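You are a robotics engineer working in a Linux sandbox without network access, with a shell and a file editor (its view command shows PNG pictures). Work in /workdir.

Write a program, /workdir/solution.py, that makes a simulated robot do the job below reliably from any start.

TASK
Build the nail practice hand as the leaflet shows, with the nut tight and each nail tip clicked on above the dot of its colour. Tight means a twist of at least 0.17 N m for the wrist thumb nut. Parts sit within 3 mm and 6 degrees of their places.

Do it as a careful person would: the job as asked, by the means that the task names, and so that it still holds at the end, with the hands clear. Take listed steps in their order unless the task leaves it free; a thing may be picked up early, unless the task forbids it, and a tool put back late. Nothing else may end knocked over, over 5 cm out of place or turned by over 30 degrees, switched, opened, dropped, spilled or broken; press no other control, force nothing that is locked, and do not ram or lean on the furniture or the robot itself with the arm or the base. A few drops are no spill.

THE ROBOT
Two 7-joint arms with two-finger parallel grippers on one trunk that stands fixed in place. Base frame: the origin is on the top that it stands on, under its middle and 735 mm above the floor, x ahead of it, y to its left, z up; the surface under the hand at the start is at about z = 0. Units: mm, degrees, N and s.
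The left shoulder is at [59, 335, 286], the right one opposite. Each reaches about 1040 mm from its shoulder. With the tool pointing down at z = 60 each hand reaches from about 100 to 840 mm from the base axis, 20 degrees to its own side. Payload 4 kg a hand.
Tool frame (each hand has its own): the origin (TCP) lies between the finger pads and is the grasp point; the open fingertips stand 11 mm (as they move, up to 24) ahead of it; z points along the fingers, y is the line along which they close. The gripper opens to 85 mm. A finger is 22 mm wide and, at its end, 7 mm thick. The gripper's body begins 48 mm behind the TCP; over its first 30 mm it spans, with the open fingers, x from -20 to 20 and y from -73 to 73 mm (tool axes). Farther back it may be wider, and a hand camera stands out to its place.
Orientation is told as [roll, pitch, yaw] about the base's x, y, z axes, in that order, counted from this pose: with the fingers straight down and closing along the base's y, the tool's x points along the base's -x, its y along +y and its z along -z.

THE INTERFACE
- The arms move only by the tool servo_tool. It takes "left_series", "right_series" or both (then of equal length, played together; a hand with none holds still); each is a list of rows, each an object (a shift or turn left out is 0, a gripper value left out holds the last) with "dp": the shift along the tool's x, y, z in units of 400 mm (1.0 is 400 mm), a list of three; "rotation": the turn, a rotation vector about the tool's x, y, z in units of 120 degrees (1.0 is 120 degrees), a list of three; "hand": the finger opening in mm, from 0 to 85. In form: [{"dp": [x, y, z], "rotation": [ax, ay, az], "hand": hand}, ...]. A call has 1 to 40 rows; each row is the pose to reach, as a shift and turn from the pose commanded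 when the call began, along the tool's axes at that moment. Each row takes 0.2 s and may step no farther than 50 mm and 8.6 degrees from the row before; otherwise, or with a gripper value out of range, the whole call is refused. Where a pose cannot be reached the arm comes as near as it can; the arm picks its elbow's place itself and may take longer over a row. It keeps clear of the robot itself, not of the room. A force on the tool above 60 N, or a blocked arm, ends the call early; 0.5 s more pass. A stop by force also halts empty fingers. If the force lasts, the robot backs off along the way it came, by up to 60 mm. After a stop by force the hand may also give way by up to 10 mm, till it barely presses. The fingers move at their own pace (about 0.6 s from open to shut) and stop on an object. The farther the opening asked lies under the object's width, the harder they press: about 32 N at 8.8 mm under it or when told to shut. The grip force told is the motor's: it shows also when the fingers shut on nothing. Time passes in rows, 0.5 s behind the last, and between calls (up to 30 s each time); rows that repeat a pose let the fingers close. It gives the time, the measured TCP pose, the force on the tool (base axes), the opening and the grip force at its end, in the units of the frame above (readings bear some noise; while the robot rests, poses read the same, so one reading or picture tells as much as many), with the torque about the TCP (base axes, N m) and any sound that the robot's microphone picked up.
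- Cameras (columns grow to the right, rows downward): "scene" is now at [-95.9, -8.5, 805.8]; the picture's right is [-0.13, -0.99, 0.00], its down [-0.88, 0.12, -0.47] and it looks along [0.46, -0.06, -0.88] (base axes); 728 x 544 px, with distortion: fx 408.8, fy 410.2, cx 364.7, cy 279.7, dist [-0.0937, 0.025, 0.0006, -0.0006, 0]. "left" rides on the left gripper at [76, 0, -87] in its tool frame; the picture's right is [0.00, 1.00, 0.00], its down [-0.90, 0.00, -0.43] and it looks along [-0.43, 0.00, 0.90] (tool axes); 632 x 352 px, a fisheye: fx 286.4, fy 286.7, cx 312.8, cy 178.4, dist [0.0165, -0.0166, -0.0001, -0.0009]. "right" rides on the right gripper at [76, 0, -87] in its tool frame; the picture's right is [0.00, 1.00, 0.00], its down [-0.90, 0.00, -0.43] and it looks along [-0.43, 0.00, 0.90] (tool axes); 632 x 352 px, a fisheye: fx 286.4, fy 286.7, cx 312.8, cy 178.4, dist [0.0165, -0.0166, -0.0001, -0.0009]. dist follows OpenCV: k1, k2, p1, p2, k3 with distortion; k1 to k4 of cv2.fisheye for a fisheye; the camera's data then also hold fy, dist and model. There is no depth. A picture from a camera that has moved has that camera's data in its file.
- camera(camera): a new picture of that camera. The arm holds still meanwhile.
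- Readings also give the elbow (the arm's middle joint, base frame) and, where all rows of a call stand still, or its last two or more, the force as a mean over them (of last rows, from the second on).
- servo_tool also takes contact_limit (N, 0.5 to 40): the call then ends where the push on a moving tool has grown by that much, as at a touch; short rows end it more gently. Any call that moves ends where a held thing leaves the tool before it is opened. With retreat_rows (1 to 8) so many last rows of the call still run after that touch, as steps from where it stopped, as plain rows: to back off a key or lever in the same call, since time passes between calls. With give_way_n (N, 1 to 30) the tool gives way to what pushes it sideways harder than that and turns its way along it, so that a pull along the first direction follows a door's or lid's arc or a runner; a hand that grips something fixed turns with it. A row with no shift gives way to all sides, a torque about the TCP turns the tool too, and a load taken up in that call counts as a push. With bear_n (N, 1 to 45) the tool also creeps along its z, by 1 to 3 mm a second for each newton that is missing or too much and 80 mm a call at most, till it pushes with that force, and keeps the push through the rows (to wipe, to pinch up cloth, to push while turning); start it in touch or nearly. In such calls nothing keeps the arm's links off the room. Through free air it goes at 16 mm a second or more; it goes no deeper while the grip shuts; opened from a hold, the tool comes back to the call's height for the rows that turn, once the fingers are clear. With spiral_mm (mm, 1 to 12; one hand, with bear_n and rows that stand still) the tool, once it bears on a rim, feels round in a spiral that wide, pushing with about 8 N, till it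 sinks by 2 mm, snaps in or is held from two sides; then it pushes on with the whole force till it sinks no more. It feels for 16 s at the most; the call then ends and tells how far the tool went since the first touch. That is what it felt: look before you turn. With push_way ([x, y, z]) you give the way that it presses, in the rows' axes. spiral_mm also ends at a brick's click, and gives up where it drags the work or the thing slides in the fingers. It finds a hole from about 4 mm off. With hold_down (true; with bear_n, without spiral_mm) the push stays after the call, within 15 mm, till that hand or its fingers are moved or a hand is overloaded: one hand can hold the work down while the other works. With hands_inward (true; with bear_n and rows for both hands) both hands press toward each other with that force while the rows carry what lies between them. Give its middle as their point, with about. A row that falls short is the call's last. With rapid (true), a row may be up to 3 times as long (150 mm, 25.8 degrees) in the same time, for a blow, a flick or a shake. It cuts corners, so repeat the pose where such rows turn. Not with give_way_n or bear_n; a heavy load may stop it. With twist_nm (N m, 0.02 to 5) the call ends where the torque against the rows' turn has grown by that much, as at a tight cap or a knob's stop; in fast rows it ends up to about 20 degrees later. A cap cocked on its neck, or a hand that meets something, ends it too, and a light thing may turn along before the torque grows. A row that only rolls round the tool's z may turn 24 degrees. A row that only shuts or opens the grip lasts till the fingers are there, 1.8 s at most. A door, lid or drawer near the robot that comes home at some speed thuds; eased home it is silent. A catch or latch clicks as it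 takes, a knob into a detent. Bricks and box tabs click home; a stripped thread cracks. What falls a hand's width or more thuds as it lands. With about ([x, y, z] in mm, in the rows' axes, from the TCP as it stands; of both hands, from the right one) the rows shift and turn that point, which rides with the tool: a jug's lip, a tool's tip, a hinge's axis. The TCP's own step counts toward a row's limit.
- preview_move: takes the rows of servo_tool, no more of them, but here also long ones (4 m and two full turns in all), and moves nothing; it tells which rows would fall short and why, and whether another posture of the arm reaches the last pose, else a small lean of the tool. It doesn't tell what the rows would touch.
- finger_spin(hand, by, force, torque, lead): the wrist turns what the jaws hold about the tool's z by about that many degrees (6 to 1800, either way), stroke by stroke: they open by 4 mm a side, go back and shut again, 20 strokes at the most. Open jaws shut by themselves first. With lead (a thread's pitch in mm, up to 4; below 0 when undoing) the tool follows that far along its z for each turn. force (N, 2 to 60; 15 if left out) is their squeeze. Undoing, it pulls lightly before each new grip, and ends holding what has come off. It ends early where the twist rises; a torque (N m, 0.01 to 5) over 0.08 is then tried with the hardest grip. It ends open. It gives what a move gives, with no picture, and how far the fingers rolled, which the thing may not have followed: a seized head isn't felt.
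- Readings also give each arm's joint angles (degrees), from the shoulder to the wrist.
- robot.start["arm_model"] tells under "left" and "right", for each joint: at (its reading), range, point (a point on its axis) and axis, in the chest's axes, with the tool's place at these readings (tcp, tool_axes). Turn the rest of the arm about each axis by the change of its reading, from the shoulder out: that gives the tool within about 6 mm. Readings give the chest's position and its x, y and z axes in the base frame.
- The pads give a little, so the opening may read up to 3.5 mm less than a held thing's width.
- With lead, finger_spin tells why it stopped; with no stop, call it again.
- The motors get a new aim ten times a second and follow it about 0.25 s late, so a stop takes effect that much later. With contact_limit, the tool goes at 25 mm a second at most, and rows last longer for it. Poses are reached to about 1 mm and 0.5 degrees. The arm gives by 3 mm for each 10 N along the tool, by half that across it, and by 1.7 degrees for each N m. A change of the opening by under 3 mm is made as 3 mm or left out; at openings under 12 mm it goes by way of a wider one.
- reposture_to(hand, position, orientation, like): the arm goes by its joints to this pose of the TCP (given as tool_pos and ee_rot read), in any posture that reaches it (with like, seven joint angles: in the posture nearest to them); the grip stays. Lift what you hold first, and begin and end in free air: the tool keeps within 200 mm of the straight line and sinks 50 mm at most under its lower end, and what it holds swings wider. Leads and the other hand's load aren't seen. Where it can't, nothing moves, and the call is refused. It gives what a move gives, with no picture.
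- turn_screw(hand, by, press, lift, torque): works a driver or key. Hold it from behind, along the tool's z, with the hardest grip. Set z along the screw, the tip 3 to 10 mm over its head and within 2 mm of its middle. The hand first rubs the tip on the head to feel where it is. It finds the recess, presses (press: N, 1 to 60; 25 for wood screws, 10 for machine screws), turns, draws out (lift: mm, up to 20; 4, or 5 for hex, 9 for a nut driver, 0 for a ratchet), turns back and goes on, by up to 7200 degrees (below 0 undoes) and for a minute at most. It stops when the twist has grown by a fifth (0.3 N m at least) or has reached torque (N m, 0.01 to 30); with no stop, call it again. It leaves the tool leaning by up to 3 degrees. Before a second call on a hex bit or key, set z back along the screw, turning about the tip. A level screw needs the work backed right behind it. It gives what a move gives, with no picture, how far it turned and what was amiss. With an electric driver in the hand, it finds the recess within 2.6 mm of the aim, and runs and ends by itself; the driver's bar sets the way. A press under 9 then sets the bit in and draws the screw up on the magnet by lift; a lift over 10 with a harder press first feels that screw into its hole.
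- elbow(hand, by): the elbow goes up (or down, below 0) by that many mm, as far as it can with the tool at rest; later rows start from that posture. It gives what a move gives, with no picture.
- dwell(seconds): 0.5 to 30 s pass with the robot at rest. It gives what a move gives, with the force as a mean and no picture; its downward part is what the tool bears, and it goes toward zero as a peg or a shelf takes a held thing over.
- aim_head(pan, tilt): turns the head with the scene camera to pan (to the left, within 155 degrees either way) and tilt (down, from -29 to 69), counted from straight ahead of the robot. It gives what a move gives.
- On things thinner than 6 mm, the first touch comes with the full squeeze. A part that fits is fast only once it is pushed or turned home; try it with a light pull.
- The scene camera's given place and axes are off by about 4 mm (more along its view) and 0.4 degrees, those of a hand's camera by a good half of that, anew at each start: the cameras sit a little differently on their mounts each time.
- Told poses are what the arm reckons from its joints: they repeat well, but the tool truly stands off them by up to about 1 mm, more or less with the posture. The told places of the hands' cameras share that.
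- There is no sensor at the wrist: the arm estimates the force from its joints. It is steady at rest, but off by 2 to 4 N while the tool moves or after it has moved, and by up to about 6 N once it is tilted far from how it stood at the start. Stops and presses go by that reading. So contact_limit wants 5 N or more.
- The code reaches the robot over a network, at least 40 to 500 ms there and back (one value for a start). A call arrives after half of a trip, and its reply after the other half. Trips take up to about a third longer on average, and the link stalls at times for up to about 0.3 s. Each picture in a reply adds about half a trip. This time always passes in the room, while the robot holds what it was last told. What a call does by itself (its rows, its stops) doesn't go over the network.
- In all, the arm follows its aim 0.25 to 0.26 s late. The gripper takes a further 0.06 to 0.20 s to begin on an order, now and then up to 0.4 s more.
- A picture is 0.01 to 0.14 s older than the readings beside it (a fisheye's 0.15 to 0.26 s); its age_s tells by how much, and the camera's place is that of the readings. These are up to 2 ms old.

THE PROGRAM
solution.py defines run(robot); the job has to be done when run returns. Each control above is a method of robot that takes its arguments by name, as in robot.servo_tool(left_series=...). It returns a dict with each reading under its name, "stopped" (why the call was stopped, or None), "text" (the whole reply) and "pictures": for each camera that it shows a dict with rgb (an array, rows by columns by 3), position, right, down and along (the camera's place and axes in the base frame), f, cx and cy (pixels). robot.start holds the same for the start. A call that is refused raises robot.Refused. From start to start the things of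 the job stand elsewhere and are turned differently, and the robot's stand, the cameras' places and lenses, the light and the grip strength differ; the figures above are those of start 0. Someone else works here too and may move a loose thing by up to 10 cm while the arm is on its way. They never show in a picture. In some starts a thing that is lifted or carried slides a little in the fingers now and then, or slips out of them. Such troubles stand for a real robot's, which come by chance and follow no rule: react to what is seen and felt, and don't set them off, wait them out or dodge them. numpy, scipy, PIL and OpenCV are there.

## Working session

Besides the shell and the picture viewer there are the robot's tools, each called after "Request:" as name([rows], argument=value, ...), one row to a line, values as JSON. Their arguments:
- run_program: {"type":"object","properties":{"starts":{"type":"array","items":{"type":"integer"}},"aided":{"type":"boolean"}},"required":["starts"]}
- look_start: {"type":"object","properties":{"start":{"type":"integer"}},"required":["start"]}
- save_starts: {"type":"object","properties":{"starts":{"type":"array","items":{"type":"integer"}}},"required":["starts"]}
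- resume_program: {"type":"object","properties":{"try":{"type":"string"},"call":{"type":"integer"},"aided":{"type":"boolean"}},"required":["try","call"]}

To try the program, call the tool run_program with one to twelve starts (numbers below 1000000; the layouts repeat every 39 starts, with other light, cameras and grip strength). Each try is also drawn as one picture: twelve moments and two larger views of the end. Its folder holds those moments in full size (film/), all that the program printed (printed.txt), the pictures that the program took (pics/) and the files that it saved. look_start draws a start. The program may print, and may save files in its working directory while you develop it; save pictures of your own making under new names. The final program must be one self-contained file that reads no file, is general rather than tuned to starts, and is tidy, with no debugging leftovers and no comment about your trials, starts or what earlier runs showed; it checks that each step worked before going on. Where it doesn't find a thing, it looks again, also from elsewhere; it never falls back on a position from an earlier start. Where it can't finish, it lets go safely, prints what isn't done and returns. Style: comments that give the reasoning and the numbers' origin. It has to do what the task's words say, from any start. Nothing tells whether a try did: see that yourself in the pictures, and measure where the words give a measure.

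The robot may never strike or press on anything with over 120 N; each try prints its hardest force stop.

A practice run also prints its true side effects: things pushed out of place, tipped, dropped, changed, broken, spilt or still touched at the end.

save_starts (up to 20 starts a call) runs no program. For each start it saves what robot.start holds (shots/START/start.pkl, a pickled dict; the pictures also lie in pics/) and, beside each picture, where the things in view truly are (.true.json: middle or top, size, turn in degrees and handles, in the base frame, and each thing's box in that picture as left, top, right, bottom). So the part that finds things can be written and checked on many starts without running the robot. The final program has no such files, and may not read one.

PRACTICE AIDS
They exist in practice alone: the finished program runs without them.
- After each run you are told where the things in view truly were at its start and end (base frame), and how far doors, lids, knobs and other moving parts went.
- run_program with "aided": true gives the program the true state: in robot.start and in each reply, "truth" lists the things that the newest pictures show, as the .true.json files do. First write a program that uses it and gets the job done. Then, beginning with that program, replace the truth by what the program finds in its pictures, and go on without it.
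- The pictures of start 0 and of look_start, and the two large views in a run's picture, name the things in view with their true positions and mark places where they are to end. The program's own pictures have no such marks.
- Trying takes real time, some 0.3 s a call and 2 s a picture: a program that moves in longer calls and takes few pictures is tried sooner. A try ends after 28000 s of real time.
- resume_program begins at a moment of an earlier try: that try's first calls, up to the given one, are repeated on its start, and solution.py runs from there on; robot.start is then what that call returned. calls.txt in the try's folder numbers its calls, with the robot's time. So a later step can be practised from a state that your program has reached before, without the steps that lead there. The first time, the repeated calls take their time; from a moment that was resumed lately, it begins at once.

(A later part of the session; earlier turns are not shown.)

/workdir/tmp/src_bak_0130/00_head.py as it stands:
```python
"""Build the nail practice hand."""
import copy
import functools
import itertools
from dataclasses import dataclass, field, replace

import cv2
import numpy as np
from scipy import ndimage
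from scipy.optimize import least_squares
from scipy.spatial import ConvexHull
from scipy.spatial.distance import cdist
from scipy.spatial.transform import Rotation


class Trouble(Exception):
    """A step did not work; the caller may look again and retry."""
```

```bash
cd /workdir; ls; wc -l src/*; cat src/00_head.py src/10_geometry.py
```

```text
__pycache__
build.sh
dev
mk.sh
pics
runs
shots
solution.py
src
start0
tmp
    25 src/00_head.py
   123 src/10_geometry.py
   277 src/20_vision.py
   145 src/25_parts.py
   253 src/30_find.py
   283 src/40_arm.py
   165 src/50_cell.py
   141 src/55_look.py
   115 src/60_grips.py
   141 src/65_plan.py
   224 src/70_skills.py
   186 src/75_mount.py
   163 src/80_job.py
  2241 total
"""Build the nail practice hand."""
import copy
import functools
import itertools
import re
from collections import Counter
from dataclasses import dataclass, field, replace

import cv2
import numpy as np
from scipy import ndimage
from scipy.optimize import least_squares
from scipy.spatial import ConvexHull
from scipy.spatial.distance import cdist
from scipy.spatial.transform import Rotation


class Trouble(Exception):
    """A step did not work; the caller may look again and retry."""


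class Outdated(Trouble):
    """A close look has shown that the plan no longer fits; nothing was touched."""


# --------------------------------------------------------------------------
# Geometry (mm and degrees throughout)
# --------------------------------------------------------------------------
UP = np.array([0.0, 0.0, 1.0])
FINGERS_DOWN = np.diag([-1.0, 1.0, -1.0])  # tool axes at orientation [0, 0, 0]


def wrap(angle):
    return (angle + 180.0) % 360.0 - 180.0


def toward(angle):
    """Level unit vector."""
    return np.array([np.cos(np.radians(angle)), np.sin(np.radians(angle)), 0.0])


def bearing(v):
    return np.degrees(np.arctan2(v[1], v[0]))


def turn_z(angle):
    c, s = toward(angle)[:2]
    return np.array([[c, -s, 0.0], [s, c, 0.0], [0.0, 0.0, 1.0]])


def turn_y(angle):
    c, s = toward(angle)[:2]
    return np.array([[c, 0.0, s], [0.0, 1.0, 0.0], [-s, 0.0, c]])


class Pose:
    """A rigid frame: origin p and axes R (as columns)."""

    def __init__(self, p, R):
        self.p, self.R = np.array(p, float), np.array(R, float)

    def __mul__(self, other):
        return Pose(self.p + self.R @ other.p, self.R @ other.R)

    def inverse(self):
        return Pose(-self.R.T @ self.p, self.R.T)

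    def out(self, points):
        """Points of this frame, told in the outer frame."""
        return np.asarray(points, float) @ self.R.T + self.p

    def into(self, points):
        return (np.asarray(points, float) - self.p) @ self.R

    def shifted(self, shift):
        return Pose(self.p + shift, self.R)

    def raised(self, height):
        return self.shifted(height * UP)

    def nudged(self, step):
        """Shifted by step[:3] and turned by step[3:] about its own origin, in outer axes."""
        return Pose(self.p + step[:3], Rotation.from_rotvec(step[3:], degrees=True).as_matrix() @ self.R)

    def step_to(self, other):
        return np.r_[other.p - self.p, Rotation.from_matrix(other.R @ self.R.T).as_rotvec(degrees=True)]

    @property
    def yaw(self):
        """Turn about the vertical, read off the y axis: that one stays level in a tool that leans."""
        return wrap(bearing(self.R[:, 1]) - 90.0)

    @property
    def tilt(self):
        return np.degrees(np.arccos(np.clip(self.R[2, 2], -1, 1)))


def between(start, goal, step, turn=7.0, most=1000):
    """Poses on the straight way to the goal, at most `step` mm and `turn` degrees apart."""
    way = start.step_to(goal)
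    count = int(np.clip(np.ceil(max(np.linalg.norm(way[:3]) / step, np.linalg.norm(way[3:]) / turn)), 1, most))
    return [start.nudged(way * (k + 1) / count) for k in range(count)]


def flat(x, y, z, yaw=0.0):
    """Pose of a thing that lies level."""
    return Pose((x, y, z), turn_z(yaw))


HALF_TURN = flat(0, 0, 0, 180)


def levelled(pose, z=None):
    return flat(*pose.p[:2], pose.p[2] if z is None else z, pose.yaw)


def differ(first, second, shift, turn):
    """Whether two poses differ by more than so many millimetres or degrees, seen from above."""
    return np.linalg.norm((first.p - second.p)[:2]) > shift or abs(wrap(first.yaw - second.yaw)) > turn


def tool_pose(p, heading, lean=0.0):
    """The tool with its camera on the side `heading`, pointing `lean` degrees out to that side.

    The line along which the jaws close always stays level.
    """
    return Pose(p, turn_z(heading + 180.0) @ turn_y(lean) @ FINGERS_DOWN)


def heading_and_lean(tool):
    return wrap(tool.yaw + 180.0), np.degrees(np.arctan2(tool.R[2, 0], -tool.R[2, 2]))


def box_distance(points, low, high):
    """Signed distance from an axis-parallel box, below zero inside."""
    d = np.maximum(np.asarray(low) - points, points - np.asarray(high))
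    return np.linalg.norm(np.maximum(d, 0), axis=-1) + np.minimum(d.max(axis=-1), 0)


def outside(pose, size, points):
    """How far points lie outside a slab, seen from above."""
    return box_distance(pose.into(points)[..., :2], -np.array(size) / 2, np.array(size) / 2)


def post_distance(points, centre, radius, height):
    """Signed distance from an upright cylinder that stands on the table."""
    d = np.stack([np.linalg.norm(points[..., :2] - centre, axis=-1) - radius, points[..., 2] - height], -1)
    return np.linalg.norm(np.maximum(d, 0), axis=-1) + np.minimum(d.max(axis=-1), 0)
```

```bash
cd /workdir; cat src/40_arm.py
```

```text
# --------------------------------------------------------------------------
# The arms: reach, clearance and moves
# --------------------------------------------------------------------------
SIDES = {"left": 1, "right": -1}
SHOULDER = np.array([60.0, 330.0, 285.7])  # the left one; these lengths are those of arm_model
UPPER_ARM, FOREARM, WRIST_TO_TCP = 420.8, 314.3, 309.5
JOINT_RANGE = np.array([175, 126, 175, 145, 175, 117, 175])
# Shoulder to wrist: the elbow's stops allow 243 to 735 mm; the rest is room for corrections.
NEAREST, FARTHEST = 256.0, 724.0
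SWIVELS = np.arange(-45.0, 61.0, 7.5)  # of the elbow round the shoulder-wrist line, outward from on top
CAMERA_ON_TOOL = np.array([76.0, 0.0, -87.0])
JAW_WIDTH, JAW_THICK, WIDE_OPEN = 22.0, 7.0, 85.0
SIDE_LIMIT = 790.0  # no part of an arm goes farther sideways: a wall may stand at the table's end
FURNITURE_TOP = 330.0  # a counter beside the table, with what stands on it
PARK_HEIGHT = 430.0


def fingertip_reach(opening):
    """How far the fingertips stand ahead of the TCP (measured by touching the table)."""
    return np.interp(opening, [0, 15, 25, 40, 60, 74, 85], [24.0, 24.0, 23.6, 22.3, 18.5, 14.6, 10.6])


def jaw_points(opening):
    """Points all over the lower parts of both jaws."""
    tip = fingertip_reach(opening)
    return np.array([(x, side * (opening / 2 + depth * (JAW_THICK + 0.15 * up + 0.8 * max(up - 39, 0))), tip - up)
                     for x in np.linspace(-JAW_WIDTH / 2, JAW_WIDTH / 2, 7) for side in (1, -1)
                     for depth in (0, 0.5, 1) for up in (0, 4, 9, 15, 22, 30, 39, 48, 57)])


def gripper_balls(opening):
    """Balls (x, y, z, radius) that cover the gripper behind its pads, its cameras and the wrist."""
    y = opening / 2 + 10
    return np.array([(0, y, -15, 17), (0, -y, -15, 17), (0, 50, -58, 25), (0, -50, -58, 25),
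                     (0, 46, -90, 24), (0, -46, -90, 24), (0, 0, -100, 42), (-38, 0, -140, 26),
                     (82, 0, -105, 27), (65, 25, -155, 35), (65, -25, -155, 35),
                     (0, 0, -170, 50), (0, 0, -235, 50), (0, 0, -300, 52)], float)


def shoulder_of(side):
    return SHOULDER * (1, SIDES[side], 1)


def wrist_of(tool):
    return tool.p - WRIST_TO_TCP * tool.R[:, 2]


def balls_gap(first, second):
    return (cdist(first[:, :3], second[:, :3]) - first[:, 3:] - second[:, 3]).min()


def best_posture(side, tool):
    """(discomfort, joint angles, elbow) of the easiest posture for a tool pose, or None.

    The links' small sideways offsets are left out, which is good to a degree or two.
    """
    sign, shoulder, wrist = SIDES[side], shoulder_of(side), wrist_of(tool)
    span = np.linalg.norm(wrist - shoulder)
    if not NEAREST <= span <= FARTHEST:
        return None
    axis = (wrist - shoulder) / span
    along = (UPPER_ARM ** 2 - FOREARM ** 2 + span ** 2) / (2 * span)
    # An upper arm that passes the vertical leaves the shoulder's joints half a turn round.
    outward = np.degrees(np.arccos(axis[2]) - np.arccos(along / UPPER_ARM))
    if outward < 4:
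        return None
    top = UP - axis[2] * axis
    top /= np.linalg.norm(top) + 1e-9
    swivel = np.radians(SWIVELS)[:, None]
    elbows = shoulder + along * axis + np.sqrt(UPPER_ARM ** 2 - along ** 2) * (
        np.cos(swivel) * top + np.sin(swivel) * sign * np.cross(top, axis))
    # Each pair of joints points the next link; the later links are then told in that link's axes.
    links = np.stack([elbows - shoulder, wrist - elbows, np.tile(tool.R[:, 2], (len(elbows), 1)),
                      np.tile(-tool.R[:, 0], (len(elbows), 1))])
    joints = []
    for k in range(3):
        x, y, z = links[..., 0], links[..., 1], links[..., 2]
        swing, bend = np.arctan2(y[k], x[k]), np.arctan2(np.hypot(x[k], y[k]), z[k])
        if k == 2:  # a nearly straight wrist bends the other way rather than swing half round
            other_way = (np.abs(swing) > np.pi / 2) & (bend < np.radians(45))
            swing, bend = np.where(other_way, swing - np.sign(swing) * np.pi, swing), np.where(other_way, -bend, bend)
        x, y = np.cos(swing) * x + np.sin(swing) * y, np.cos(swing) * y - np.sin(swing) * x
        links = np.stack([np.cos(bend) * x - np.sin(bend) * z, y, np.cos(bend) * z + np.sin(bend) * x], -1)
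        joints += [swing * (sign if k else -sign), bend]
    joints.append(sign * np.arctan2(links[3, :, 1], links[3, :, 0]))
    joints = np.degrees(joints).T
    room = JOINT_RANGE - np.abs(joints)
    cost = (np.abs(SWIVELS - 12) / 15 + np.maximum(25 - room[:, [0, 2, 4, 6]], 0).sum(1) / 5
            + np.maximum(10 - room[:, 5], 0) / 2 + np.maximum(15 - np.abs(joints[:, 5]), 0) / 8)
    cost[room[:, [0, 1, 2, 4, 5, 6]].min(1) < 4] = np.inf
    k = np.argmin(cost)
    if np.isinf(cost[k]):
        return None
    return cost[k] + (max(span - 690, 0) + max(290 - span, 0)) / 10 + max(14 - outward, 0) / 4, joints[k], elbows[k]


class Arm:
    """One arm.

    Rows count from the commanded pose, which is never told, and each move ends some 0.25 mm off it
    at random. So `aim` keeps a reckoning of it that leans on the readings only bit by bit.
    """

    def __init__(self, cell, side):
        self.cell, self.robot, self.side = cell, cell.robot, side
        self.aim = self.pose
        self.mount = np.zeros(6)  # the hand camera's true place and turn against the told ones
        self.held, self.grip, self.taken_from = None, 0.0, None
        self.setbacks = []  # tool axes with which something has gone wrong, so that a retry prefers others

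    def reading(self, name):
        return np.array(self.cell.readings[f"{self.side}_{name}"], float)

    @property
    def pose(self):
        turn = Rotation.from_euler("xyz", self.reading("ee_rot"), degrees=True).as_matrix()
        return Pose(self.reading("tool_pos"), turn @ FINGERS_DOWN)

    @property
    def force(self):
        return self.reading("contact_force")

    @property
    def opening(self):
        return float(self.reading("opening"))

    def bulk(self, tool, elbow, opening):
        """Balls (x, y, z, radius) that cover the hand and then the arm's two long links."""
        hand, wrist, shoulder = gripper_balls(opening), wrist_of(tool), shoulder_of(self.side)
        links = [wrist + (elbow - wrist) * k / 4 for k in (1, 2, 3, 4)]
        links += [elbow + (shoulder - elbow) * k / 5 for k in (1, 2, 3)]
        return np.c_[np.vstack([tool.out(hand[:, :3]), links]), np.r_[hand[:, 3], [52.0] * len(links)]]

    def discomfort(self, tool, opening=WIDE_OPEN, margin=8.0, beside=None):
        """How awkward a pose is; infinite where it is out of reach, or too near a thing or the balls `beside`."""
        posture = best_posture(self.side, tool)
        if posture is None:
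            return np.inf
        balls, shoulder = self.bulk(tool, posture[2], opening), shoulder_of(self.side)
        hand = balls[:-7]
        gap = min((self.cell.distance_to_obstacles(balls[:, :3], self.side) - balls[:, 3]).min(),
                  (post_distance(hand[:, :3], shoulder[:2], 52.0, shoulder[2] + 50) - hand[:, 3]).min())
        if beside is not None:
            gap = min(gap, balls_gap(balls, beside))
        if gap < margin:
            return np.inf
        return posture[0] + max(30 - gap, 0) / 10 + 6 * sum(np.abs(tool.R - axes).max() < 0.1 for axes in self.setbacks)

    def rows(self, poses, opening=None):
        steps = [self.aim.inverse() * pose for pose in poses]
        return [{"dp": list(step.p / 400.0), **({} if opening is None else {"hand": float(opening)}),
                 "rotation": list(Rotation.from_matrix(step.R).as_rotvec(degrees=True) / 120.0)} for step in steps]

    def follow(self, poses, opening=None, pressing=False, **options):
        """Go through the poses, one row each. Gives the reason for a stop, or None."""
        stopped = self.cell.call("servo_tool", **{f"{self.side}_series": self.rows(poses, opening)}, **options)["stopped"]
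        off = poses[-1].step_to(self.pose)
        if stopped:
            self.aim = self.pose
        elif pressing:  # the arm gives way, so the reading says nothing of the aim
            self.aim = poses[-1]
        else:
            fell_short = np.linalg.norm(off[:3]) > 2.5 or np.linalg.norm(off[3:]) > 1.5
            self.aim = poses[-1].nudged(off if fell_short else 0.35 * off)
        if self.held and (self.opening < self.grip - 3 or "left the tool" in (stopped or "")):
            kind, self.held = self.held.kind, None
            self.cell.last_seen[kind] = self.pose.p
            raise Trouble(f"the {kind} has slipped out of the jaws")
        return stopped

    def line(self, goal, step=40.0, rest=0, **options):
        """A straight move in rows of at most `step` mm and 7 degrees, then `rest` rows of standing still."""
        return self.follow(between(self.aim, goal, step, most=40 - rest) + [goal] * rest, **options)

    def command(self, name, **arguments):
        """Any other control that moves this arm."""
        reply = self.cell.call(name, hand=self.side, **arguments)
        self.aim = self.pose
        return reply

    def set_jaws(self, opening):
        if abs(self.opening - opening) > 1.5:
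            self.follow([self.aim] * 3, opening=opening, pressing=True)

    def hanging(self, tool, opening):
        """How far the jaws, or what they hold, reach under the TCP."""
        lowest = tool.out(jaw_points(opening))[:, 2].min()
        if self.held:
            lowest = min(lowest, (tool * self.held.pose).out(points_of(self.held.kind))[:, 2].min())
        return tool.p[2] - lowest

    def route(self, goal, opening):
        """Rows to the goal that lead up, across and down again, as low as is safe; None if there are none."""
        start, posture = self.aim, best_posture(self.side, goal)
        if posture is None:
            return None
        shoulder = shoulder_of(self.side)
        (heading0, lean0), (heading1, lean1) = heading_and_lean(start), heading_and_lean(goal)
        wrist0, wrist1 = wrist_of(start) - shoulder, wrist_of(goal) - shoulder
        swing = wrap(bearing(wrist1) - bearing(wrist0))
        # The last joint can't turn right round, so it decides which way the hand turns.
        turn = swing - SIDES[self.side] * (posture[1][6] - self.reading("joint angles")[6])
        turn += wrap(heading1 - heading0 - turn)
        count = int(max(np.linalg.norm(goal.p - start.p) / 30, abs(turn) / 6.5 + abs(lean1 - lean0) / 6.5)) + 1
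        radii = np.linalg.norm(wrist0[:2]), np.linalg.norm(wrist1[:2])
        hanging = max(self.hanging(tool, width) for tool in (start, goal) for width in (opening, self.opening))
        other = self.cell.other_than(self)
        beside = other.bulk(other.pose, other.reading("elbow"), other.opening)
        for lift, arc, bulge in itertools.product((0, 20, 40, 60, 90, 130, 190, 260), (False, True), (0, 60, -60, 150)):
            if bulge and not arc:
                continue
            floor = min(start.p[2], goal.p[2]) + lift
            z0, z1 = max(start.p[2], floor), max(goal.p[2], floor)
            across = []
            for s in np.linspace(0, 1, count + 1):
                pose = tool_pose(start.p + s * (goal.p - start.p), heading0 + s * turn, lean0 + s * (lean1 - lean0))
                if arc:  # the wrist circles round the shoulder, which keeps it within reach
                    radius = radii[0] + s * (radii[1] - radii[0]) + bulge * np.sin(np.pi * s)
                    pose.p = shoulder + radius * toward(bearing(wrist0) + s * swing) + WRIST_TO_TCP * pose.R[:, 2]
                pose.p[2] = z0 + s * (z1 - z0)
                across.append(pose)
            if self.cell.passes_over(across, hanging) and all(
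                    np.isfinite(self.discomfort(pose, opening, 5.0, beside)) for pose in across[1:]):
                corners = [start] + across + [goal]
                return [row for a, b in zip(corners, corners[1:]) if np.abs(a.step_to(b)).max() > 0.01
                        for row in between(a, b, 40.0, 8.0)]
        return None

    def travel(self, goal, opening=None):
        """Go anywhere."""
        rows = self.route(goal, self.opening if opening is None else opening)
        if rows is not None:
            for k in range(0, len(rows), 20):
                stopped = self.follow(rows[k:k + 20], opening=opening)
                if stopped:
                    raise Trouble(f"the {self.side} arm was stopped on its way: {stopped}")
                if np.linalg.norm(self.pose.p - rows[k:k + 20][-1].p) > 8:
                    break
        way = self.pose.step_to(goal)
        cramped = (JOINT_RANGE - np.abs(self.reading("joint angles")))[[0, 2, 4, 5, 6]].min() < 4
        if cramped or np.linalg.norm(way[:3]) > 8 or np.linalg.norm(way[3:]) > 3:
            self.swing_to(goal)
            if opening is not None:
                self.set_jaws(opening)
        elif np.linalg.norm(way[:3]) > 2 or np.linalg.norm(way[3:]) > 1:
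            self.line(goal)
        self.raise_elbow()

    def raise_elbow(self):
        """The elbow drifts round the shoulder-wrist line as the hand turns; bring it back on top."""
        shoulder = shoulder_of(self.side)
        axis = wrist_of(self.pose) - shoulder
        axis /= np.linalg.norm(axis)
        out = self.reading("elbow") - shoulder
        out -= (out @ axis) * axis
        highest = np.linalg.norm(out) * np.hypot(axis[0], axis[1])
        if out[2] < np.cos(np.radians(50)) * highest:
            goal = self.aim
            print("elbow", self.side, self.reading("joint angles"))  # DEV
            self.command("elbow", by=0.95 * highest - out[2])
            print("  ->", self.reading("joint angles"))  # DEV
            self.line(goal)

    def swing_to(self, goal):
        """Change the posture by the joints, high enough that the tool's dip of 50 mm meets nothing."""
        print("swing", self.side, self.pose.p, goal.p, self.reading("joint angles"))  # DEV
        self.line(self.pose.raised(max(170 - self.pose.p[2], 0)))
        above = goal.raised(max(170 - goal.p[2], 0))
        posture = best_posture(self.side, above) or best_posture(self.side, goal)
        angles = Rotation.from_matrix(goal.R @ FINGERS_DOWN).as_euler("xyz", degrees=True)
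        like = {} if posture is None else {"like": list(posture[1])}
        self.command("reposture_to", position=list(above.p), orientation=list(angles), **like)
        self.line(goal)
        if np.linalg.norm(self.pose.p - goal.p) > 8:
            raise Trouble(f"the {self.side} arm can't get to {goal.p.round()}")

    def park(self):
        """Stand high, out to its own side: clear of the other arm and of the head's view."""
        outward = 30.0 * SIDES[self.side]
        place = shoulder_of(self.side) + 450 * toward(outward)
        goal = tool_pose((place[0], place[1], PARK_HEIGHT), outward - 90.0 * SIDES[self.side])
        if np.linalg.norm(self.pose.p - goal.p) > 20:
            self.travel(goal)
```

```bash
cd /workdir; cat src/50_cell.py src/55_look.py
```

```text
# --------------------------------------------------------------------------
# What is known about the table
# --------------------------------------------------------------------------
class Cell:
    def __init__(self, robot):
        self.robot, self.readings = robot, robot.start
        self.arms = [Arm(self, side) for side in SIDES]
        self.leaflet = self.rest = self.bounds = None
        self.trays, self.loose, self.stock_taken = [], [], False
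        self.seats, self.built = [], []
        self.mirages = []  # sightings that a close look or the jaws have not borne out
        self.last_seen = {}  # where each kind of part went missing
        self.snaps = 0

    def call(self, name, **arguments):
        try:
            self.readings = getattr(self.robot, name)(**arguments)
        except self.robot.Refused as refusal:
            raise Trouble(f"{name} was refused: {refusal}") from None
        self.snaps += bool(re.search("heard:.*snap", self.readings["text"]))
        return self.readings

    def forget(self, part, mirage=False):
        self.loose.remove(part)
        self.last_seen[part.kind] = part.pose.p
        self.mirages += [part] * mirage

    def wanted(self):
        """How many parts of each kind are still to go on."""
        return Counter(KIT) - Counter(seat.kind for seat in self.built)

    def other_than(self, arm):
        return self.arms[arm is self.arms[0]]

    def things(self, but=None):
        """(pose, solids) of all that lies on the table."""
        things = [(tray.pose, SHAPES["rim"]) for tray in self.trays]
        things += [(part.pose, SHAPES[part.kind]) for part in self.loose if part is not but]
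        things += [(self.rest * part.pose, SHAPES[part.kind]) for part in self.built if part is not but]
        return things if but == "rest" else things + [(self.rest, SHAPES["rest"])]

    def ground(self, point):
        if outside(self.rest, REST_SIZE, point) < 0:
            return REST_TOP
        return TRAY_FLOOR if any(outside(tray.pose, TRAY_SIZE, point) < 0 for tray in self.trays) else 0.0

    def mark_bounds(self):
        """Furniture stands round the table. The room near the kit and the shoulders is known to be free."""
        slabs = [self.rest] + [tray.pose for tray in self.trays]
        corners = [pose.out(prism(oblong(0, 0, *TRAY_SIZE)[::5], 0, 0)) for pose in slabs]
        spots = [circle(*p, 220, 8) for p in np.vstack(corners + [part.pose.p for part in self.loose])]
        spots += [circle(*shoulder_of(side), 90, 8) for side in SIDES]
        self.bounds = ConvexHull(np.vstack(spots)[:, :2]).equations

    def beyond_bounds(self, points):
        return (points[..., :2] @ self.bounds[:, :2].T + self.bounds[:, 2]).max(-1)

    def distance_to_obstacles(self, points, side):
        """For the arm's bulk: table, walls, the head's mast, the other arm's post, leaflet and furniture."""
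        distances = [points[:, 2] + 8, SIDE_LIMIT - np.abs(points[:, 1]), post_distance(points, (0, 0), 53, 62),
                     box_distance(points, (-60, -28, 60), (79, 28, 114)),
                     box_distance(points, (-150, -25, 100), (15, 25, 900)),
                     post_distance(points, shoulder_of(side)[:2] * (1, -1), 75, 760)]
        if self.leaflet is not None:
            distances.append(SHAPES["leaflet"][0].distance(self.leaflet.into(points)))
        if self.bounds is not None:
            distances.append(np.maximum(-self.beyond_bounds(points), points[:, 2] - FURNITURE_TOP))
        return np.min(distances, 0)

    def passes_over(self, poses, hanging):
        """Whether jaws and load, which reach `hanging` mm under the TCP, clear the parts and the rest's stud."""
        places = np.array([pose.p for pose in poses])
        tops = STUD_TOP if self.rest is None else np.where(
            outside(self.rest, REST_SIZE, places) < 90, STUD_TOP, TRAY_FLOOR + PEG_TOP)
        return np.all(places[:, 2] - hanging > tops + 5)

    def gap(self, points, but=None):
        """The least distance of the points from anything on the table, up to 10 mm."""
        least = 10.0
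        for pose, solids in self.things(but):
            local = pose.into(points)
            low, high = local.min(0) - least, local.max(0) + least
            for solid in solids:
                if solid.planes is not None and (solid.low < high).all() and (solid.high > low).all():
                    least = min(least, solid.distance(local).min())
        return least

    def photo(self, arm):
        data = self.robot.camera(camera=arm.side)["pictures"][arm.side]
        blinds = [(each.pose, jaw_solids(each.opening)) for each in self.arms]
        blinds += [(self.leaflet, SHAPES["leaflet"]), (flat(0, 0, 0), SHAPES["robot"])]
        return Picture(data, arm.mount, blinds + ([(arm.pose * arm.held.pose, SHAPES[arm.held.kind])] if arm.held else []))

    def two_views(self, arm, hover, points, opening=None):
        """Pictures from straight above the points and then from `hover`: together they also tell heights."""
        heading, middle = toward(heading_and_lean(hover)[0]), points.mean(0)
        over = middle + heading * max(((points - middle) @ heading).max() - 18, 0)  # the picture ends soon on that side
        pictures = []
        for share, lift in itertools.product((1.0, 0.5), (0, 35)):
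            above = hover.shifted(share * (over - hover.out(CAMERA_ON_TOOL)) * (1, 1, 0)).raised(lift)
            hanging = arm.hanging(above, opening or arm.opening)
            if self.passes_over([above], hanging) and np.isfinite(arm.discomfort(above, opening or arm.opening)):
                self.go(arm, above, opening)
                pictures.append(self.photo(arm))
                break
        self.go(arm, hover, opening)
        return pictures + [self.photo(arm)]

    def masked(self, pictures, point, but):
        """The pictures without what the things round the point hide."""
        near = [(pose, solids) for pose, solids in self.things(but) if np.linalg.norm(pose.p - point) < 260]
        return [picture.behind(near) for picture in pictures]

    def measure(self, pictures, part, guess, spread, reach, **options):
        return fit(self.masked(pictures, guess.p, part), SHAPES[part.kind], guess, spread, reach, **options)

    def go(self, arm, tool, opening=None):
        """Travel, with the other arm out of the way, and come to rest."""
        self.other_than(arm).park()
        arm.travel(tool, opening)
        arm.line(tool, rest=1)

    def viewpoint(self, arm, point, distance, headings):
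        """(cost, tool pose) that shows the point from as straight above as the arm manages."""
        best = np.inf, None
        for heading, slant, off_tool in itertools.product(headings, (0, 15, -15, 30, 45, 55), (12, 25)):
            # The line of sight slants out from the vertical, and lies `off_tool` degrees off the tool's z.
            tool = tool_pose((0, 0, 0), heading, slant + off_tool)
            sight = np.sin(np.radians(slant)) * toward(heading) - np.cos(np.radians(slant)) * UP
            tool = tool.shifted(point - distance * sight - tool.out(CAMERA_ON_TOOL))
            cost = abs(slant) / 5 + abs(wrap(heading - heading_and_lean(arm.aim)[0])) / 120
            if cost < best[0] and self.passes_over([tool], arm.hanging(tool, WIDE_OPEN) + 10):
                best = min(best, (cost + arm.discomfort(tool), tool), key=lambda pair: pair[0])
        return best

    def look_at(self, point, distance):
        """A picture of the point by the arm that gets there more easily; None if neither does."""
        views = [(arm, *self.viewpoint(arm, point, distance, range(0, 360, 30))) for arm in self.arms]
        arm, _, tool = min(views, key=lambda view: view[1] + np.linalg.norm(view[0].pose.p - point) / 250)
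        if tool is None:
            return None
        self.go(arm, tool, WIDE_OPEN)
        return self.photo(arm)

    def check_rest(self, pictures):
        """Measure the rest. A view that shows little of it only confirms its place."""
        pictures = self.masked(pictures, self.rest.p, "rest")
        found = fit(pictures, SHAPES["rest"], self.rest, level_spread(3, 1.0, 1.5), reach=5)
        if found.match < 0.75:
            found = best_of([found, fit_near(pictures, SHAPES["rest"], self.rest)])
        print("  rest", show(found.pose), f"{found.match:.2f} {found.seen:.2f}", tru("practice hand rest", self.rest.p))  # DEV
        if found.match < 0.5:
            raise Trouble("the rest is not where it was")
        if found.match > 0.75 or differ(found.pose, self.rest, 5, 2):
            self.rest = levelled(found.pose, 0)
        return found

    def confirm_rest(self, pictures):
        """The rest's pose as these pictures have it, provided that the plans made for it still hold."""
        before, found = self.rest, self.check_rest(pictures)
        if differ(self.rest, before, 12, 5):
            raise Trouble("the rest has been moved")
        return found.pose


# --------------------------------------------------------------------------
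# Looking round: the head's camera finds the large things, the hands' cameras the parts
# --------------------------------------------------------------------------
HEAD_AIMS = [(25, 58), (-25, 58), (0, 45), (0, 66)]  # pan and tilt, where the first picture doesn't do


def scene_pictures(cell):
    yield Picture(cell.robot.camera(camera="scene")["pictures"]["scene"])
    if cell.rest is None:  # the arms hid other things when they stood at their start
        yield Picture(cell.robot.start["pictures"]["scene"])
    for pan, tilt in HEAD_AIMS:
        cell.call("aim_head", pan=pan, tilt=tilt)
        yield Picture(cell.robot.camera(camera="scene")["pictures"]["scene"])


def survey(cell):
    """Find leaflet, rest and trays, with the arms standing aside."""
    for arm in cell.arms:
        arm.park()
    built = [Solid(seat.pose.out(solid.points), solid.tint, solid.weight)
             for seat in cell.built if seat.kind not in TIPS for solid in SHAPES[seat.kind]]
    leaflet, best = (0.0, None), {}
    for picture in scene_pictures(cell):
        leaflet = max(leaflet, find_leaflet(picture), key=lambda found: found[0])
        picture = picture.behind([(leaflet[1], SHAPES["leaflet"])] if leaflet[0] > 0.8 else [])
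        rest = best_of([find_rest(picture, SHAPES["rest"] + built), *best.get("rest", [])])
        best = {kind: [best_of([found, *best.get(kind, [])])]
                for kind, found in {"rest": rest, **find_trays(picture, rest.pose)}.items()}
        print("survey", round(leaflet[0], 2), {k: (show(v[0].pose), round(v[0].match, 2)) for k, v in best.items()})  # DEV
        # Wrong finds score under 0.7 for the leaflet and about 0.5 for the others.
        if leaflet[0] > 0.8 and rest.match > 0.7 and all(found.match > 0.58 for found, in best.values()):
            break
    if leaflet[0] < 0.6 or min(found.match for found, in best.values()) < 0.45:
        raise Trouble("the leaflet, the rest or a tray is not to be seen")
    cell.leaflet, rough = leaflet[1], {kind: levelled(found.pose, 0) for kind, (found,) in best.items()}
    rest = rough.pop("rest")
    # This camera is good to 20 mm only, so what the hands' cameras have measured stands unless it has moved.
    if cell.rest is None or differ(cell.rest, rest, 22, 5):
        cell.rest = rest
    known = {tray.kind: tray for tray in cell.trays if not differ(tray.pose, rough[tray.kind], 30, 180)}
    cell.trays = [known.get(kind, Part(kind, pose, score=0.0)) for kind, pose in rough.items()]
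    cell.mark_bounds()


def calibrate(cell, arm):
    """Find how a hand camera sits: the rest has to come out at one place from all round. Gives the pictures."""
    outward, views = bearing(cell.rest.p - shoulder_of(arm.side)), []
    for turn in (-110, -40, 40, 110):
        headings = outward + turn + np.array([0, -15, 15])
        tool = cell.viewpoint(arm, cell.rest.out((0, -25, REST_TOP)), 215, headings)[1]
        if tool is not None:
            cell.go(arm, tool, WIDE_OPEN)
            views.append(cell.check_rest([cell.photo(arm)]))
    sets = [found.edges[0] for found in views if not differ(found.pose, cell.rest, 12, 2)]
    if len(views) < 2:  # out of this arm's reach, which then has little use for its camera
        return []
    if len(sets) < 2:
        raise Trouble("the rest has been moved")
    # The plate's edge is blurred by its shadow, so the dots count more.
    weights = np.concatenate([edges.weights * np.where(edges.pieces == 0, 0.3, 1) for edges in sets])

    def rest_at(x):
        return cell.rest.nudged(np.r_[x[6:8], 0, 0, 0, x[8]])

    def misses(x):  # the mounts are off by about 2 mm and 0.2 degrees, and each posture by 0.4 mm
        found = []
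        for edges, shift in zip(sets, x[9:].reshape(-1, 3)):
            edges.picture.remount(x[:6])
            found.append(edges.misses(rest_at(x).shifted(shift)))
        return np.r_[np.concatenate(found) * np.sqrt(weights) / 0.5, x[:3] / 2, x[3:6] / 0.2, x[9:] / 0.4]

    x = least_squares(misses, np.zeros(9 + 3 * len(sets)), loss="soft_l1", x_scale=0.1).x
    arm.mount, cell.rest = x[:6], rest_at(x)
    print("mount", arm.side, len(sets), x[:9].round(2))  # DEV
    return [edges.picture for edges in sets]


def read_dots(cell, pictures):
    """The kind of tip for each digit. Each colour is there once, which settles red against pink."""
    gaps = []
    for *_, dot in DIGITS:
        points = cell.rest.out(circle(*dot, REST_TOP, 1.8, 8))
        colours = [picture.colours(picture.pixels(points)[None])[0] for picture in pictures
                   if picture.behind([(cell.rest, SHAPES["rest"])]).shows(points, margin=0.5).all()]
        if not colours:
            raise Trouble("a dot on the rest is not to be seen")
        gaps.append(colour_gaps(np.median(np.vstack(colours), 0)))
    print("dots", [{k: round(float(v), 1) for k, v in g.items() if v < 2} for g in gaps])  # DEV
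    return min(itertools.permutations(TIPS), key=lambda kinds: sum(gap[kind] ** 2 for gap, kind in zip(gaps, kinds)))


def take_stock(cell, picture, but=None):
    """Bring the trays and the list of loose parts up to date with a hand camera's picture."""
    for tray in cell.trays:  # its score is how much of its outline the best view so far has matched
        if in_good_view(picture, tray.pose.out(footprint(tray.kind))).mean() > max(tray.score, 0.3):
            found = fit_near([picture], SHAPES[tray.kind], tray.pose)
            print("  tray", tray.kind, show(found.pose), f"{found.match:.2f} {found.seen:.2f}", tru("palm parts tray" if tray.kind[:4] == "gree" else "finger parts tray", tray.pose.p))  # DEV
            if found.match > 0.55 and found.match * found.seen > tray.score:
                tray.pose, tray.score = levelled(found.pose, 0), found.match * found.seen
    picture = picture.behind([(cell.rest, SHAPES["rest"][1:])]
                             + [(cell.rest * seat.pose, SHAPES[seat.kind]) for seat in cell.built])
    seen = [part for part in find_parts(picture, cell.ground, cell.wanted()) if cell.beyond_bounds(part.pose.p) < 0
            and sum(mirage.kind == part.kind and not differ(mirage.pose, part.pose, 5, 180) for mirage in cell.mirages) < 2]
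    others = [part for part in cell.loose if part is not but]
    # A part is gone where the picture would surely show it; where it is seen anew, the new sighting counts.
    unseen = [part for part in others if not in_good_view(picture, part.pose.out(footprint(part.kind)), 300).all()]
    cell.last_seen.update({part.kind: part.pose.p for part in others})
    cell.loose = apart([but] * (but is not None) + sorted(seen + unseen, key=lambda part: -part.score - 0.1 * (part in seen)))
    cell.mark_bounds()
    print("  stock", [(part.kind, part.pose.p[:2].round().tolist(), round(float(part.score), 2)) for part in seen], "dropped", [part.kind for part in others if not any(q.kind == part.kind for q in cell.loose)])  # DEV


def search(cell, kinds, distances):
    """Look over the table until parts of all these kinds are known, from each distance in turn.

    It begins where a part was seen last, or else at the tray that it belongs in.
    """
    grid = np.array([(x, y, 0.0) for x in range(0, 1100, 30) for y in range(-600, 800, 30)])
    grid = grid[(cell.beyond_bounds(grid) < -40) & (SHAPES["leaflet"][0].distance(cell.leaflet.into(grid + UP)) > 10)
                & np.all([solid.distance(grid + UP) > 10 for solid in SHAPES["robot"]], 0)]
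    for distance in distances:
        unseen = grid
        while len(unseen):
            missing = list(Counter(kinds) - Counter(part.kind for part in cell.loose))
            if not missing:
                return
            tray = cell.trays[missing[0] not in ("palm", "back", "nut")]
            centre = cell.last_seen.get(missing[0], tray.pose.p)
            nearest = unseen[np.argmin(np.linalg.norm(unseen - centre, axis=1))]
            near = np.linalg.norm(unseen - nearest, axis=1) < 0.35 * distance
            print("search", missing, distance, unseen[near].mean(0), len(unseen))  # DEV
            picture = cell.look_at(unseen[near].mean(0), distance)
            done = np.linalg.norm(unseen - nearest, axis=1) < (1 if picture else 0.35 * distance)
            if picture:
                take_stock(cell, picture)
                # A point counts as seen with room for a part round it.
                room = circle(0, 0, 0, 15 + np.ptp(points_of(missing[0])[:, 1]) / 4, 4)
                done |= np.all([in_good_view(picture, unseen + shift, 1.35 * distance) for shift in room], 0)
            unseen = unseen[~done]
```

```bash
cd /workdir; cat src/60_grips.py src/65_plan.py
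```

```text
# --------------------------------------------------------------------------
# Ways to hold the parts: pinched, pressed from above to slide them, or clamped between both hands
# --------------------------------------------------------------------------
@dataclass(eq=False)
class Hold:
    arm: Arm
    tool: Pose  # in the part's frame
    width: float  # between the jaws
    cost: float
    mounts: bool = True  # else it is good only for setting the part down elsewhere


@dataclass
class Pinch:
    spot: tuple  # between the jaws, in the part's frame
    across: float  # direction in which the jaws close
    width: float
    low: float  # the jaws touch from this height over the part's underside ...
    high: float  # ... up to this one
    lean: float  # the most that the tool may lean
    cost: float = 0.0

    def tool(self, heading, lean):
        """The tool in the part's frame, with the touching piece of the pads centred on the spot."""
        tool = tool_pose((0, 0, 0), self.across + heading, lean)
        pad = tool.out([(x, 0, fingertip_reach(self.width) - z) for x in range(-11, 12, 2) for z in range(0, 30, 2)])
        rise = self.low - pad[:, 2].min()
        middle = pad[pad[:, 2] + rise <= self.high].mean(0)
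        return tool.shifted((self.spot[0] - middle[0], self.spot[1] - middle[1], rise))


def waist_of(kind):
    """Where a finger is highest and has room for the jaws: between the palm and the cradle."""
    return 0.0, ring_of(kind)[1] - 0.45 * FINGER_SIZES[kind][0]


# The higher pinches clear a tray's rim. The back has none: it is wider than the jaws open,
# and they squeeze it out where it tapers.
PINCHES = {
    "palm": [Pinch((-10.4, -16.0), 0, 75.5, LEDGE + 2, BLOCK_TOP, 30)],  # the block, in front of the thumb's peg
    "back": [],
    "nut": [Pinch((0, 0), across, 24.5, low, 14.0, 60, low - 3) for across in range(0, 180, 30) for low in (3.0, 6.5)],
    **{kind: [Pinch(waist_of(kind), 0, width, 3.0, 13.0, 40), Pinch(waist_of(kind), 0, width, 6.5, 13.0, 20, 4)]
       for kind, (_, width) in FINGER_SIZES.items()},
    **{kind: [Pinch((0, 1.0), 0, 14.3, 0.7, 5.0, 40)] for kind in TIPS},
}
# Spot on the top, opening of the jaws (wide apart they also turn the part), most lean.
PRESSES = {
    "palm": ((-10, 12, BLOCK_TOP), 40.0, 60), "back": ((0, -3, BACK_TOP), 60.0, 60), "nut": ((0, 0, 14.0), 0.0, 60),
    **{kind: ((*waist_of(kind), 16.0), 0.0, 40) for kind in FINGER_SIZES},
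    **{kind: ((0, 0, 8.0), 0.0, 40) for kind in TIPS},
}
# Direction, and offset from the middle, of the lines along which the back has opposite sides within 10 degrees.
CLAMP_LINES = [(0, 0), (170, 0), (160, 0), (110, -3), (100, 0), (90, 3), (80, 6), (70, 8), (60, 12)]
CLAMP_OPENING, CLAMP_PLAY = 16.0, 7.0
# (lean toward the back, roll along its edge): with more, a jaw's corner would ride over the 12 mm edge.
CLAMP_SLANTS = [(lean, side * roll) for lean, rolls in ((0, (8, 14, 20)), (5, (14,)), (10, (8,)), (15, (4,)))
                for roll in rolls for side in (1, -1)] + [(0, 0), (10, 0), (20, 0)]
LEANS = (0, 10, -10, 20, -20, 30, -30, 40, 50, 58)


def pinches(cell, kind):
    """The nut is spun about the tool's own axis, and a tip pushed straight home: a leaning hold won't mount them."""
    most = 0 if kind == "nut" else 20 if kind in TIPS else 90
    return [Hold(arm, pinch.tool(heading, lean), pinch.width, pinch.cost + abs(lean) / 5, abs(lean) <= most)
            for pinch in PINCHES[kind] for heading in (90, -90) for lean in LEANS if abs(lean) <= pinch.lean
            for arm in cell.arms]


def presses(cell, kind):
    spot, opening, most = PRESSES[kind]
    holds = []
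    for heading, lean in itertools.product(range(0, 360, 15), [lean for lean in LEANS if abs(lean) <= most]):
        tool = tool_pose((0, 0, 0), heading, lean)
        jaws = tool.out(jaw_points(opening))
        touch = jaws[jaws[:, 2] < jaws[:, 2].min() + 0.1].mean(0)
        holds += [Hold(arm, tool.shifted(spot - touch), opening, abs(lean) / 5) for arm in cell.arms]
    return holds


def clamps(arm, direction, offset):
    """Holds on one edge of the back: both jaws of a hand touch it with their sides, like a V block."""
    sides, out = ConvexHull(HAND_OUTLINE).equations, toward(direction)
    ahead = sides[sides[:, :2] @ out[:2] > 1e-6]
    starts = [(0, -3, 0) + (offset + way * (CLAMP_OPENING + JAW_THICK) / 2) * toward(direction + 90) for way in (-1, 1)]
    ends = np.array([p - out * np.max((ahead[:, :2] @ p[:2] + ahead[:, 2]) / (ahead[:, :2] @ out[:2])) for p in starts])
    normal, holds = bearing(ends[1] - ends[0]) - 90, []
    for (lean, roll), camera_in in itertools.product(CLAMP_SLANTS, (True, False)):
        tool = tool_pose((0, 0, 0), normal + 180, lean) if camera_in else tool_pose((0, 0, 0), normal, -lean)
        tool = tool.nudged(np.r_[0, 0, 0, roll * toward(normal)])
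        jaws = tool.out(jaw_points(CLAMP_OPENING))
        touch = tool.out((-JAW_WIDTH / 2 * (-1) ** camera_in, 0, fingertip_reach(CLAMP_OPENING)))
        shift = (ends.mean(0) - touch) * (1, 1, 0) + (1.0 - jaws[:, 2].min()) * UP
        holds.append(Hold(arm, tool.shifted(shift), CLAMP_OPENING, lean / 10 + abs(roll) / 4, camera_in))
    return holds


def jaw_gap(cell, part, tool, width, play):
    """Between other things and the jaws, from `play` wider than their hold to closed on it."""
    return cell.gap(tool.out(np.vstack([jaw_points(min(width + play, WIDE_OPEN)), jaw_points(width)])), but=part)


def usable(cell, part, pose, holds, play=6.0, margin=1.0):
    """The holds that an arm can take or leave with the part at this pose, easiest first."""
    found = []
    for hold in holds:
        tool, opening = pose * hold.tool, min(hold.width + 2 * play, WIDE_OPEN)
        cost = hold.arm.discomfort(tool, opening)
        if np.isfinite(cost):
            cost = max(cost, hold.arm.discomfort(tool.raised(45), opening))
        if np.isfinite(cost) and jaw_gap(cell, part, tool, hold.width, play) > margin:
            found.append(replace(hold, cost=hold.cost + cost))
    return sorted(found, key=lambda hold: hold.cost)


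# --------------------------------------------------------------------------
# Planning: how a part gets to its seat, and where it has to lie first if it can't go straight there
# --------------------------------------------------------------------------
CARRY_HEIGHT = STUD_TOP + 8  # of a part's underside over the rest
SPARE = 4.0  # more margin asked of a place that a part is moved to, since it won't get there exactly


@dataclass
class Move:
    how: str  # "mount", "carry" or "slide"
    part: Part
    holds: list
    goal: Pose = None


def effort(start, goal):
    """Of moving a part about, in the units of an arm's discomfort."""
    return np.linalg.norm(goal.p - start.p) / 30 + abs(wrap(goal.yaw - start.yaw)) / 20


def cheapest(start, poses, cost_of, enough=12):
    """The best of the `enough` nearest poses that have a finite cost, or None."""
    costs = ((effort(start, pose) + cost_of(pose), pose) for pose in sorted(poses, key=lambda p: effort(start, p)))
    found = itertools.islice((pair for pair in costs if np.isfinite(pair[0])), enough)
    return min(found, key=lambda pair: pair[0], default=(np.inf, None))[1]


def carry_poses(start, seat):
    """Of the back, from where it lies to over its seat."""
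    lifted, over = (pose.raised(CARRY_HEIGHT - pose.p[2]) for pose in (start, seat))
    return [lifted] + between(lifted, over, 40.0)


def clamp_pairs(cell, part, seat):
    """(lead, mate) for all the ways that both hands fit round the back on its seat. The lead's camera is over it."""
    balls, pairs = gripper_balls(CLAMP_OPENING), []
    for (direction, offset), arms in itertools.product(CLAMP_LINES, (cell.arms, cell.arms[::-1])):
        ends = clamps(arms[0], direction, offset), clamps(arms[1], direction + 180, -offset)
        ends = [[(hold, np.c_[hold.tool.out(balls[:, :3]), balls[:, 3]])
                 for hold in usable(cell, part, seat.raised(6), holds, play=0)] for holds in ends]
        pairs += [(a, b) if a.mounts else (b, a) for (a, a_balls), (b, b_balls) in itertools.product(*ends)
                  if (a.mounts or b.mounts) and balls_gap(a_balls, b_balls) > 8]
    return pairs


def both_reach(pose, lead, mate):
    tool = pose * mate.tool
    if np.isinf(mate.arm.discomfort(tool, mate.width)):
        return False
    beside = mate.arm.bulk(tool, best_posture(mate.arm.side, tool)[2], mate.width)
    return np.isfinite(lead.arm.discomfort(pose * lead.tool, lead.width, beside=beside))


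class Errand:
    """The ways to bring one loose part to its seat (a pose in the rest's frame)."""

    def __init__(self, cell, part, seat):
        self.cell, self.part, self.seat, self.outline = cell, part, cell.rest * seat, footprint(part.kind)
        self.pinches = pinches(cell, part.kind)
        self.mounting = usable(cell, part, self.seat, [hold for hold in self.pinches if hold.mounts], margin=0.3)
        self.pairs = clamp_pairs(cell, part, self.seat) if part.kind == "back" else []
        self.wrists = np.array([[wrist_of(hold.tool) for hold in pair] for pair in self.pairs])
        self.shoulders = np.array([[shoulder_of(hold.arm.side) for hold in pair] for pair in self.pairs])
        self.pair_costs = np.array([lead.cost + mate.cost for lead, mate in self.pairs])

    def next_move(self, margin):
        """What to do next, with the jaws `margin` clear of other things; None if there is no way."""
        holds = self.direct(self.part.pose, margin)[1]
        if holds:
            return Move("mount", self.part, holds)
        return self.stopover(margin) or self.slide(margin + SPARE) or self.slide(margin + 1)

    def direct(self, pose, margin):
        """(cost, holds) for taking the part from this pose straight to its seat."""
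        if self.pairs:
            return self.two_handed(pose, margin)
        holds = usable(self.cell, self.part, pose, self.mounting, margin=margin)[:1]
        return (holds[0].cost if holds else np.inf), holds

    def two_handed(self, pose, margin):
        spans = np.linalg.norm(pose.out(self.wrists) - self.shoulders, axis=-1).max(1)
        costs = np.where(spans < FARTHEST - 2 * margin, self.pair_costs + np.maximum(spans - 680, 0) / 6, np.inf)
        fits = functools.cache(lambda hold: usable(self.cell, self.part, pose, [hold], 0, margin + 3))
        ready = (k for k in np.argsort(costs)[:np.isfinite(costs).sum()] if all(map(fits, self.pairs[k])))
        for k in itertools.islice(ready, 40):
            if all(both_reach(step, *self.pairs[k]) for step in [pose, self.seat] + carry_poses(pose, self.seat)):
                return costs[k], list(self.pairs[k])
        return np.inf, []

    def room(self, pose):
        return self.cell.gap(pose.out(self.outline), but=self.part)

    def stopover(self, margin, away_from=None):
        """Set the part down in a tray so that it can go straight on from there."""
        cell, part = self.cell, self.part
        holds = usable(cell, part, part.pose, self.pinches, margin=margin)[:8]

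        def holds_at(pose):
            return usable(cell, part, pose, holds, play=12, margin=margin + SPARE)

        def cost_of(pose):
            found = self.room(pose) > 6 and holds_at(pose)
            return found[0].cost + self.direct(pose, margin + SPARE)[0] if found else np.inf

        spots = [tray.pose * flat(x, y, TRAY_FLOOR, yaw) for tray in cell.trays
                 for x in range(-90, 91, 30) for y in range(-75, 76, 30) for yaw in range(0, 360, 30)]
        spots = [spot for spot in spots if away_from is None or np.linalg.norm(spot.p - away_from) > 280]
        goal = holds and cheapest(part.pose, spots, cost_of, enough=40)
        return Move("carry", part, holds_at(goal)[:1], goal) if goal else None

    def slide(self, margin):
        """Slide the part in a straight line toward the nearest pose that it can be taken from."""
        cell, part, start, large = self.cell, self.part, self.part.pose, self.part.kind in ("palm", "back")
        least = min(self.room(start) - 0.5, 3.0)

        def cost_of(pose):
            if cell.ground(pose.p) != cell.ground(start.p) or self.room(pose) < 3:
                return np.inf
            if large:
                cost = self.direct(pose, margin)[0]
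            else:  # a stopover can follow
                cost = min((hold.cost for hold in usable(cell, part, pose, self.pinches, 10, margin)), default=np.inf)
            free = np.isfinite(cost) and all(self.room(step) > least for step in between(start, pose, 8.0, 6.0))
            return cost if free else np.inf

        shifts, turns = (range(-208, 209, 13), range(-150, 151, 15)) if large else (range(-60, 61, 6), [0])
        goal = cheapest(start, [start.nudged(np.array([x, y, 0, 0, 0, turn]))
                                for x in shifts for y in shifts for turn in turns if x or y or turn], cost_of)
        if goal is None:
            return None
        # No one press may reach all the way; then take the one that gets farthest.
        holds, move = usable(cell, part, start, presses(cell, part.kind), play=0, margin=0.5), None
        steps = between(start, goal, 10.0, 5.0)
        for step in steps:
            holds = [replace(hold, cost=hold.cost + cost / len(steps)) for hold in holds
                     if np.isfinite(cost := hold.arm.discomfort(step * hold.tool, hold.width))]
            if holds:
                move = Move("slide", part, [min(holds, key=lambda hold: hold.cost)], step)
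        return move
```

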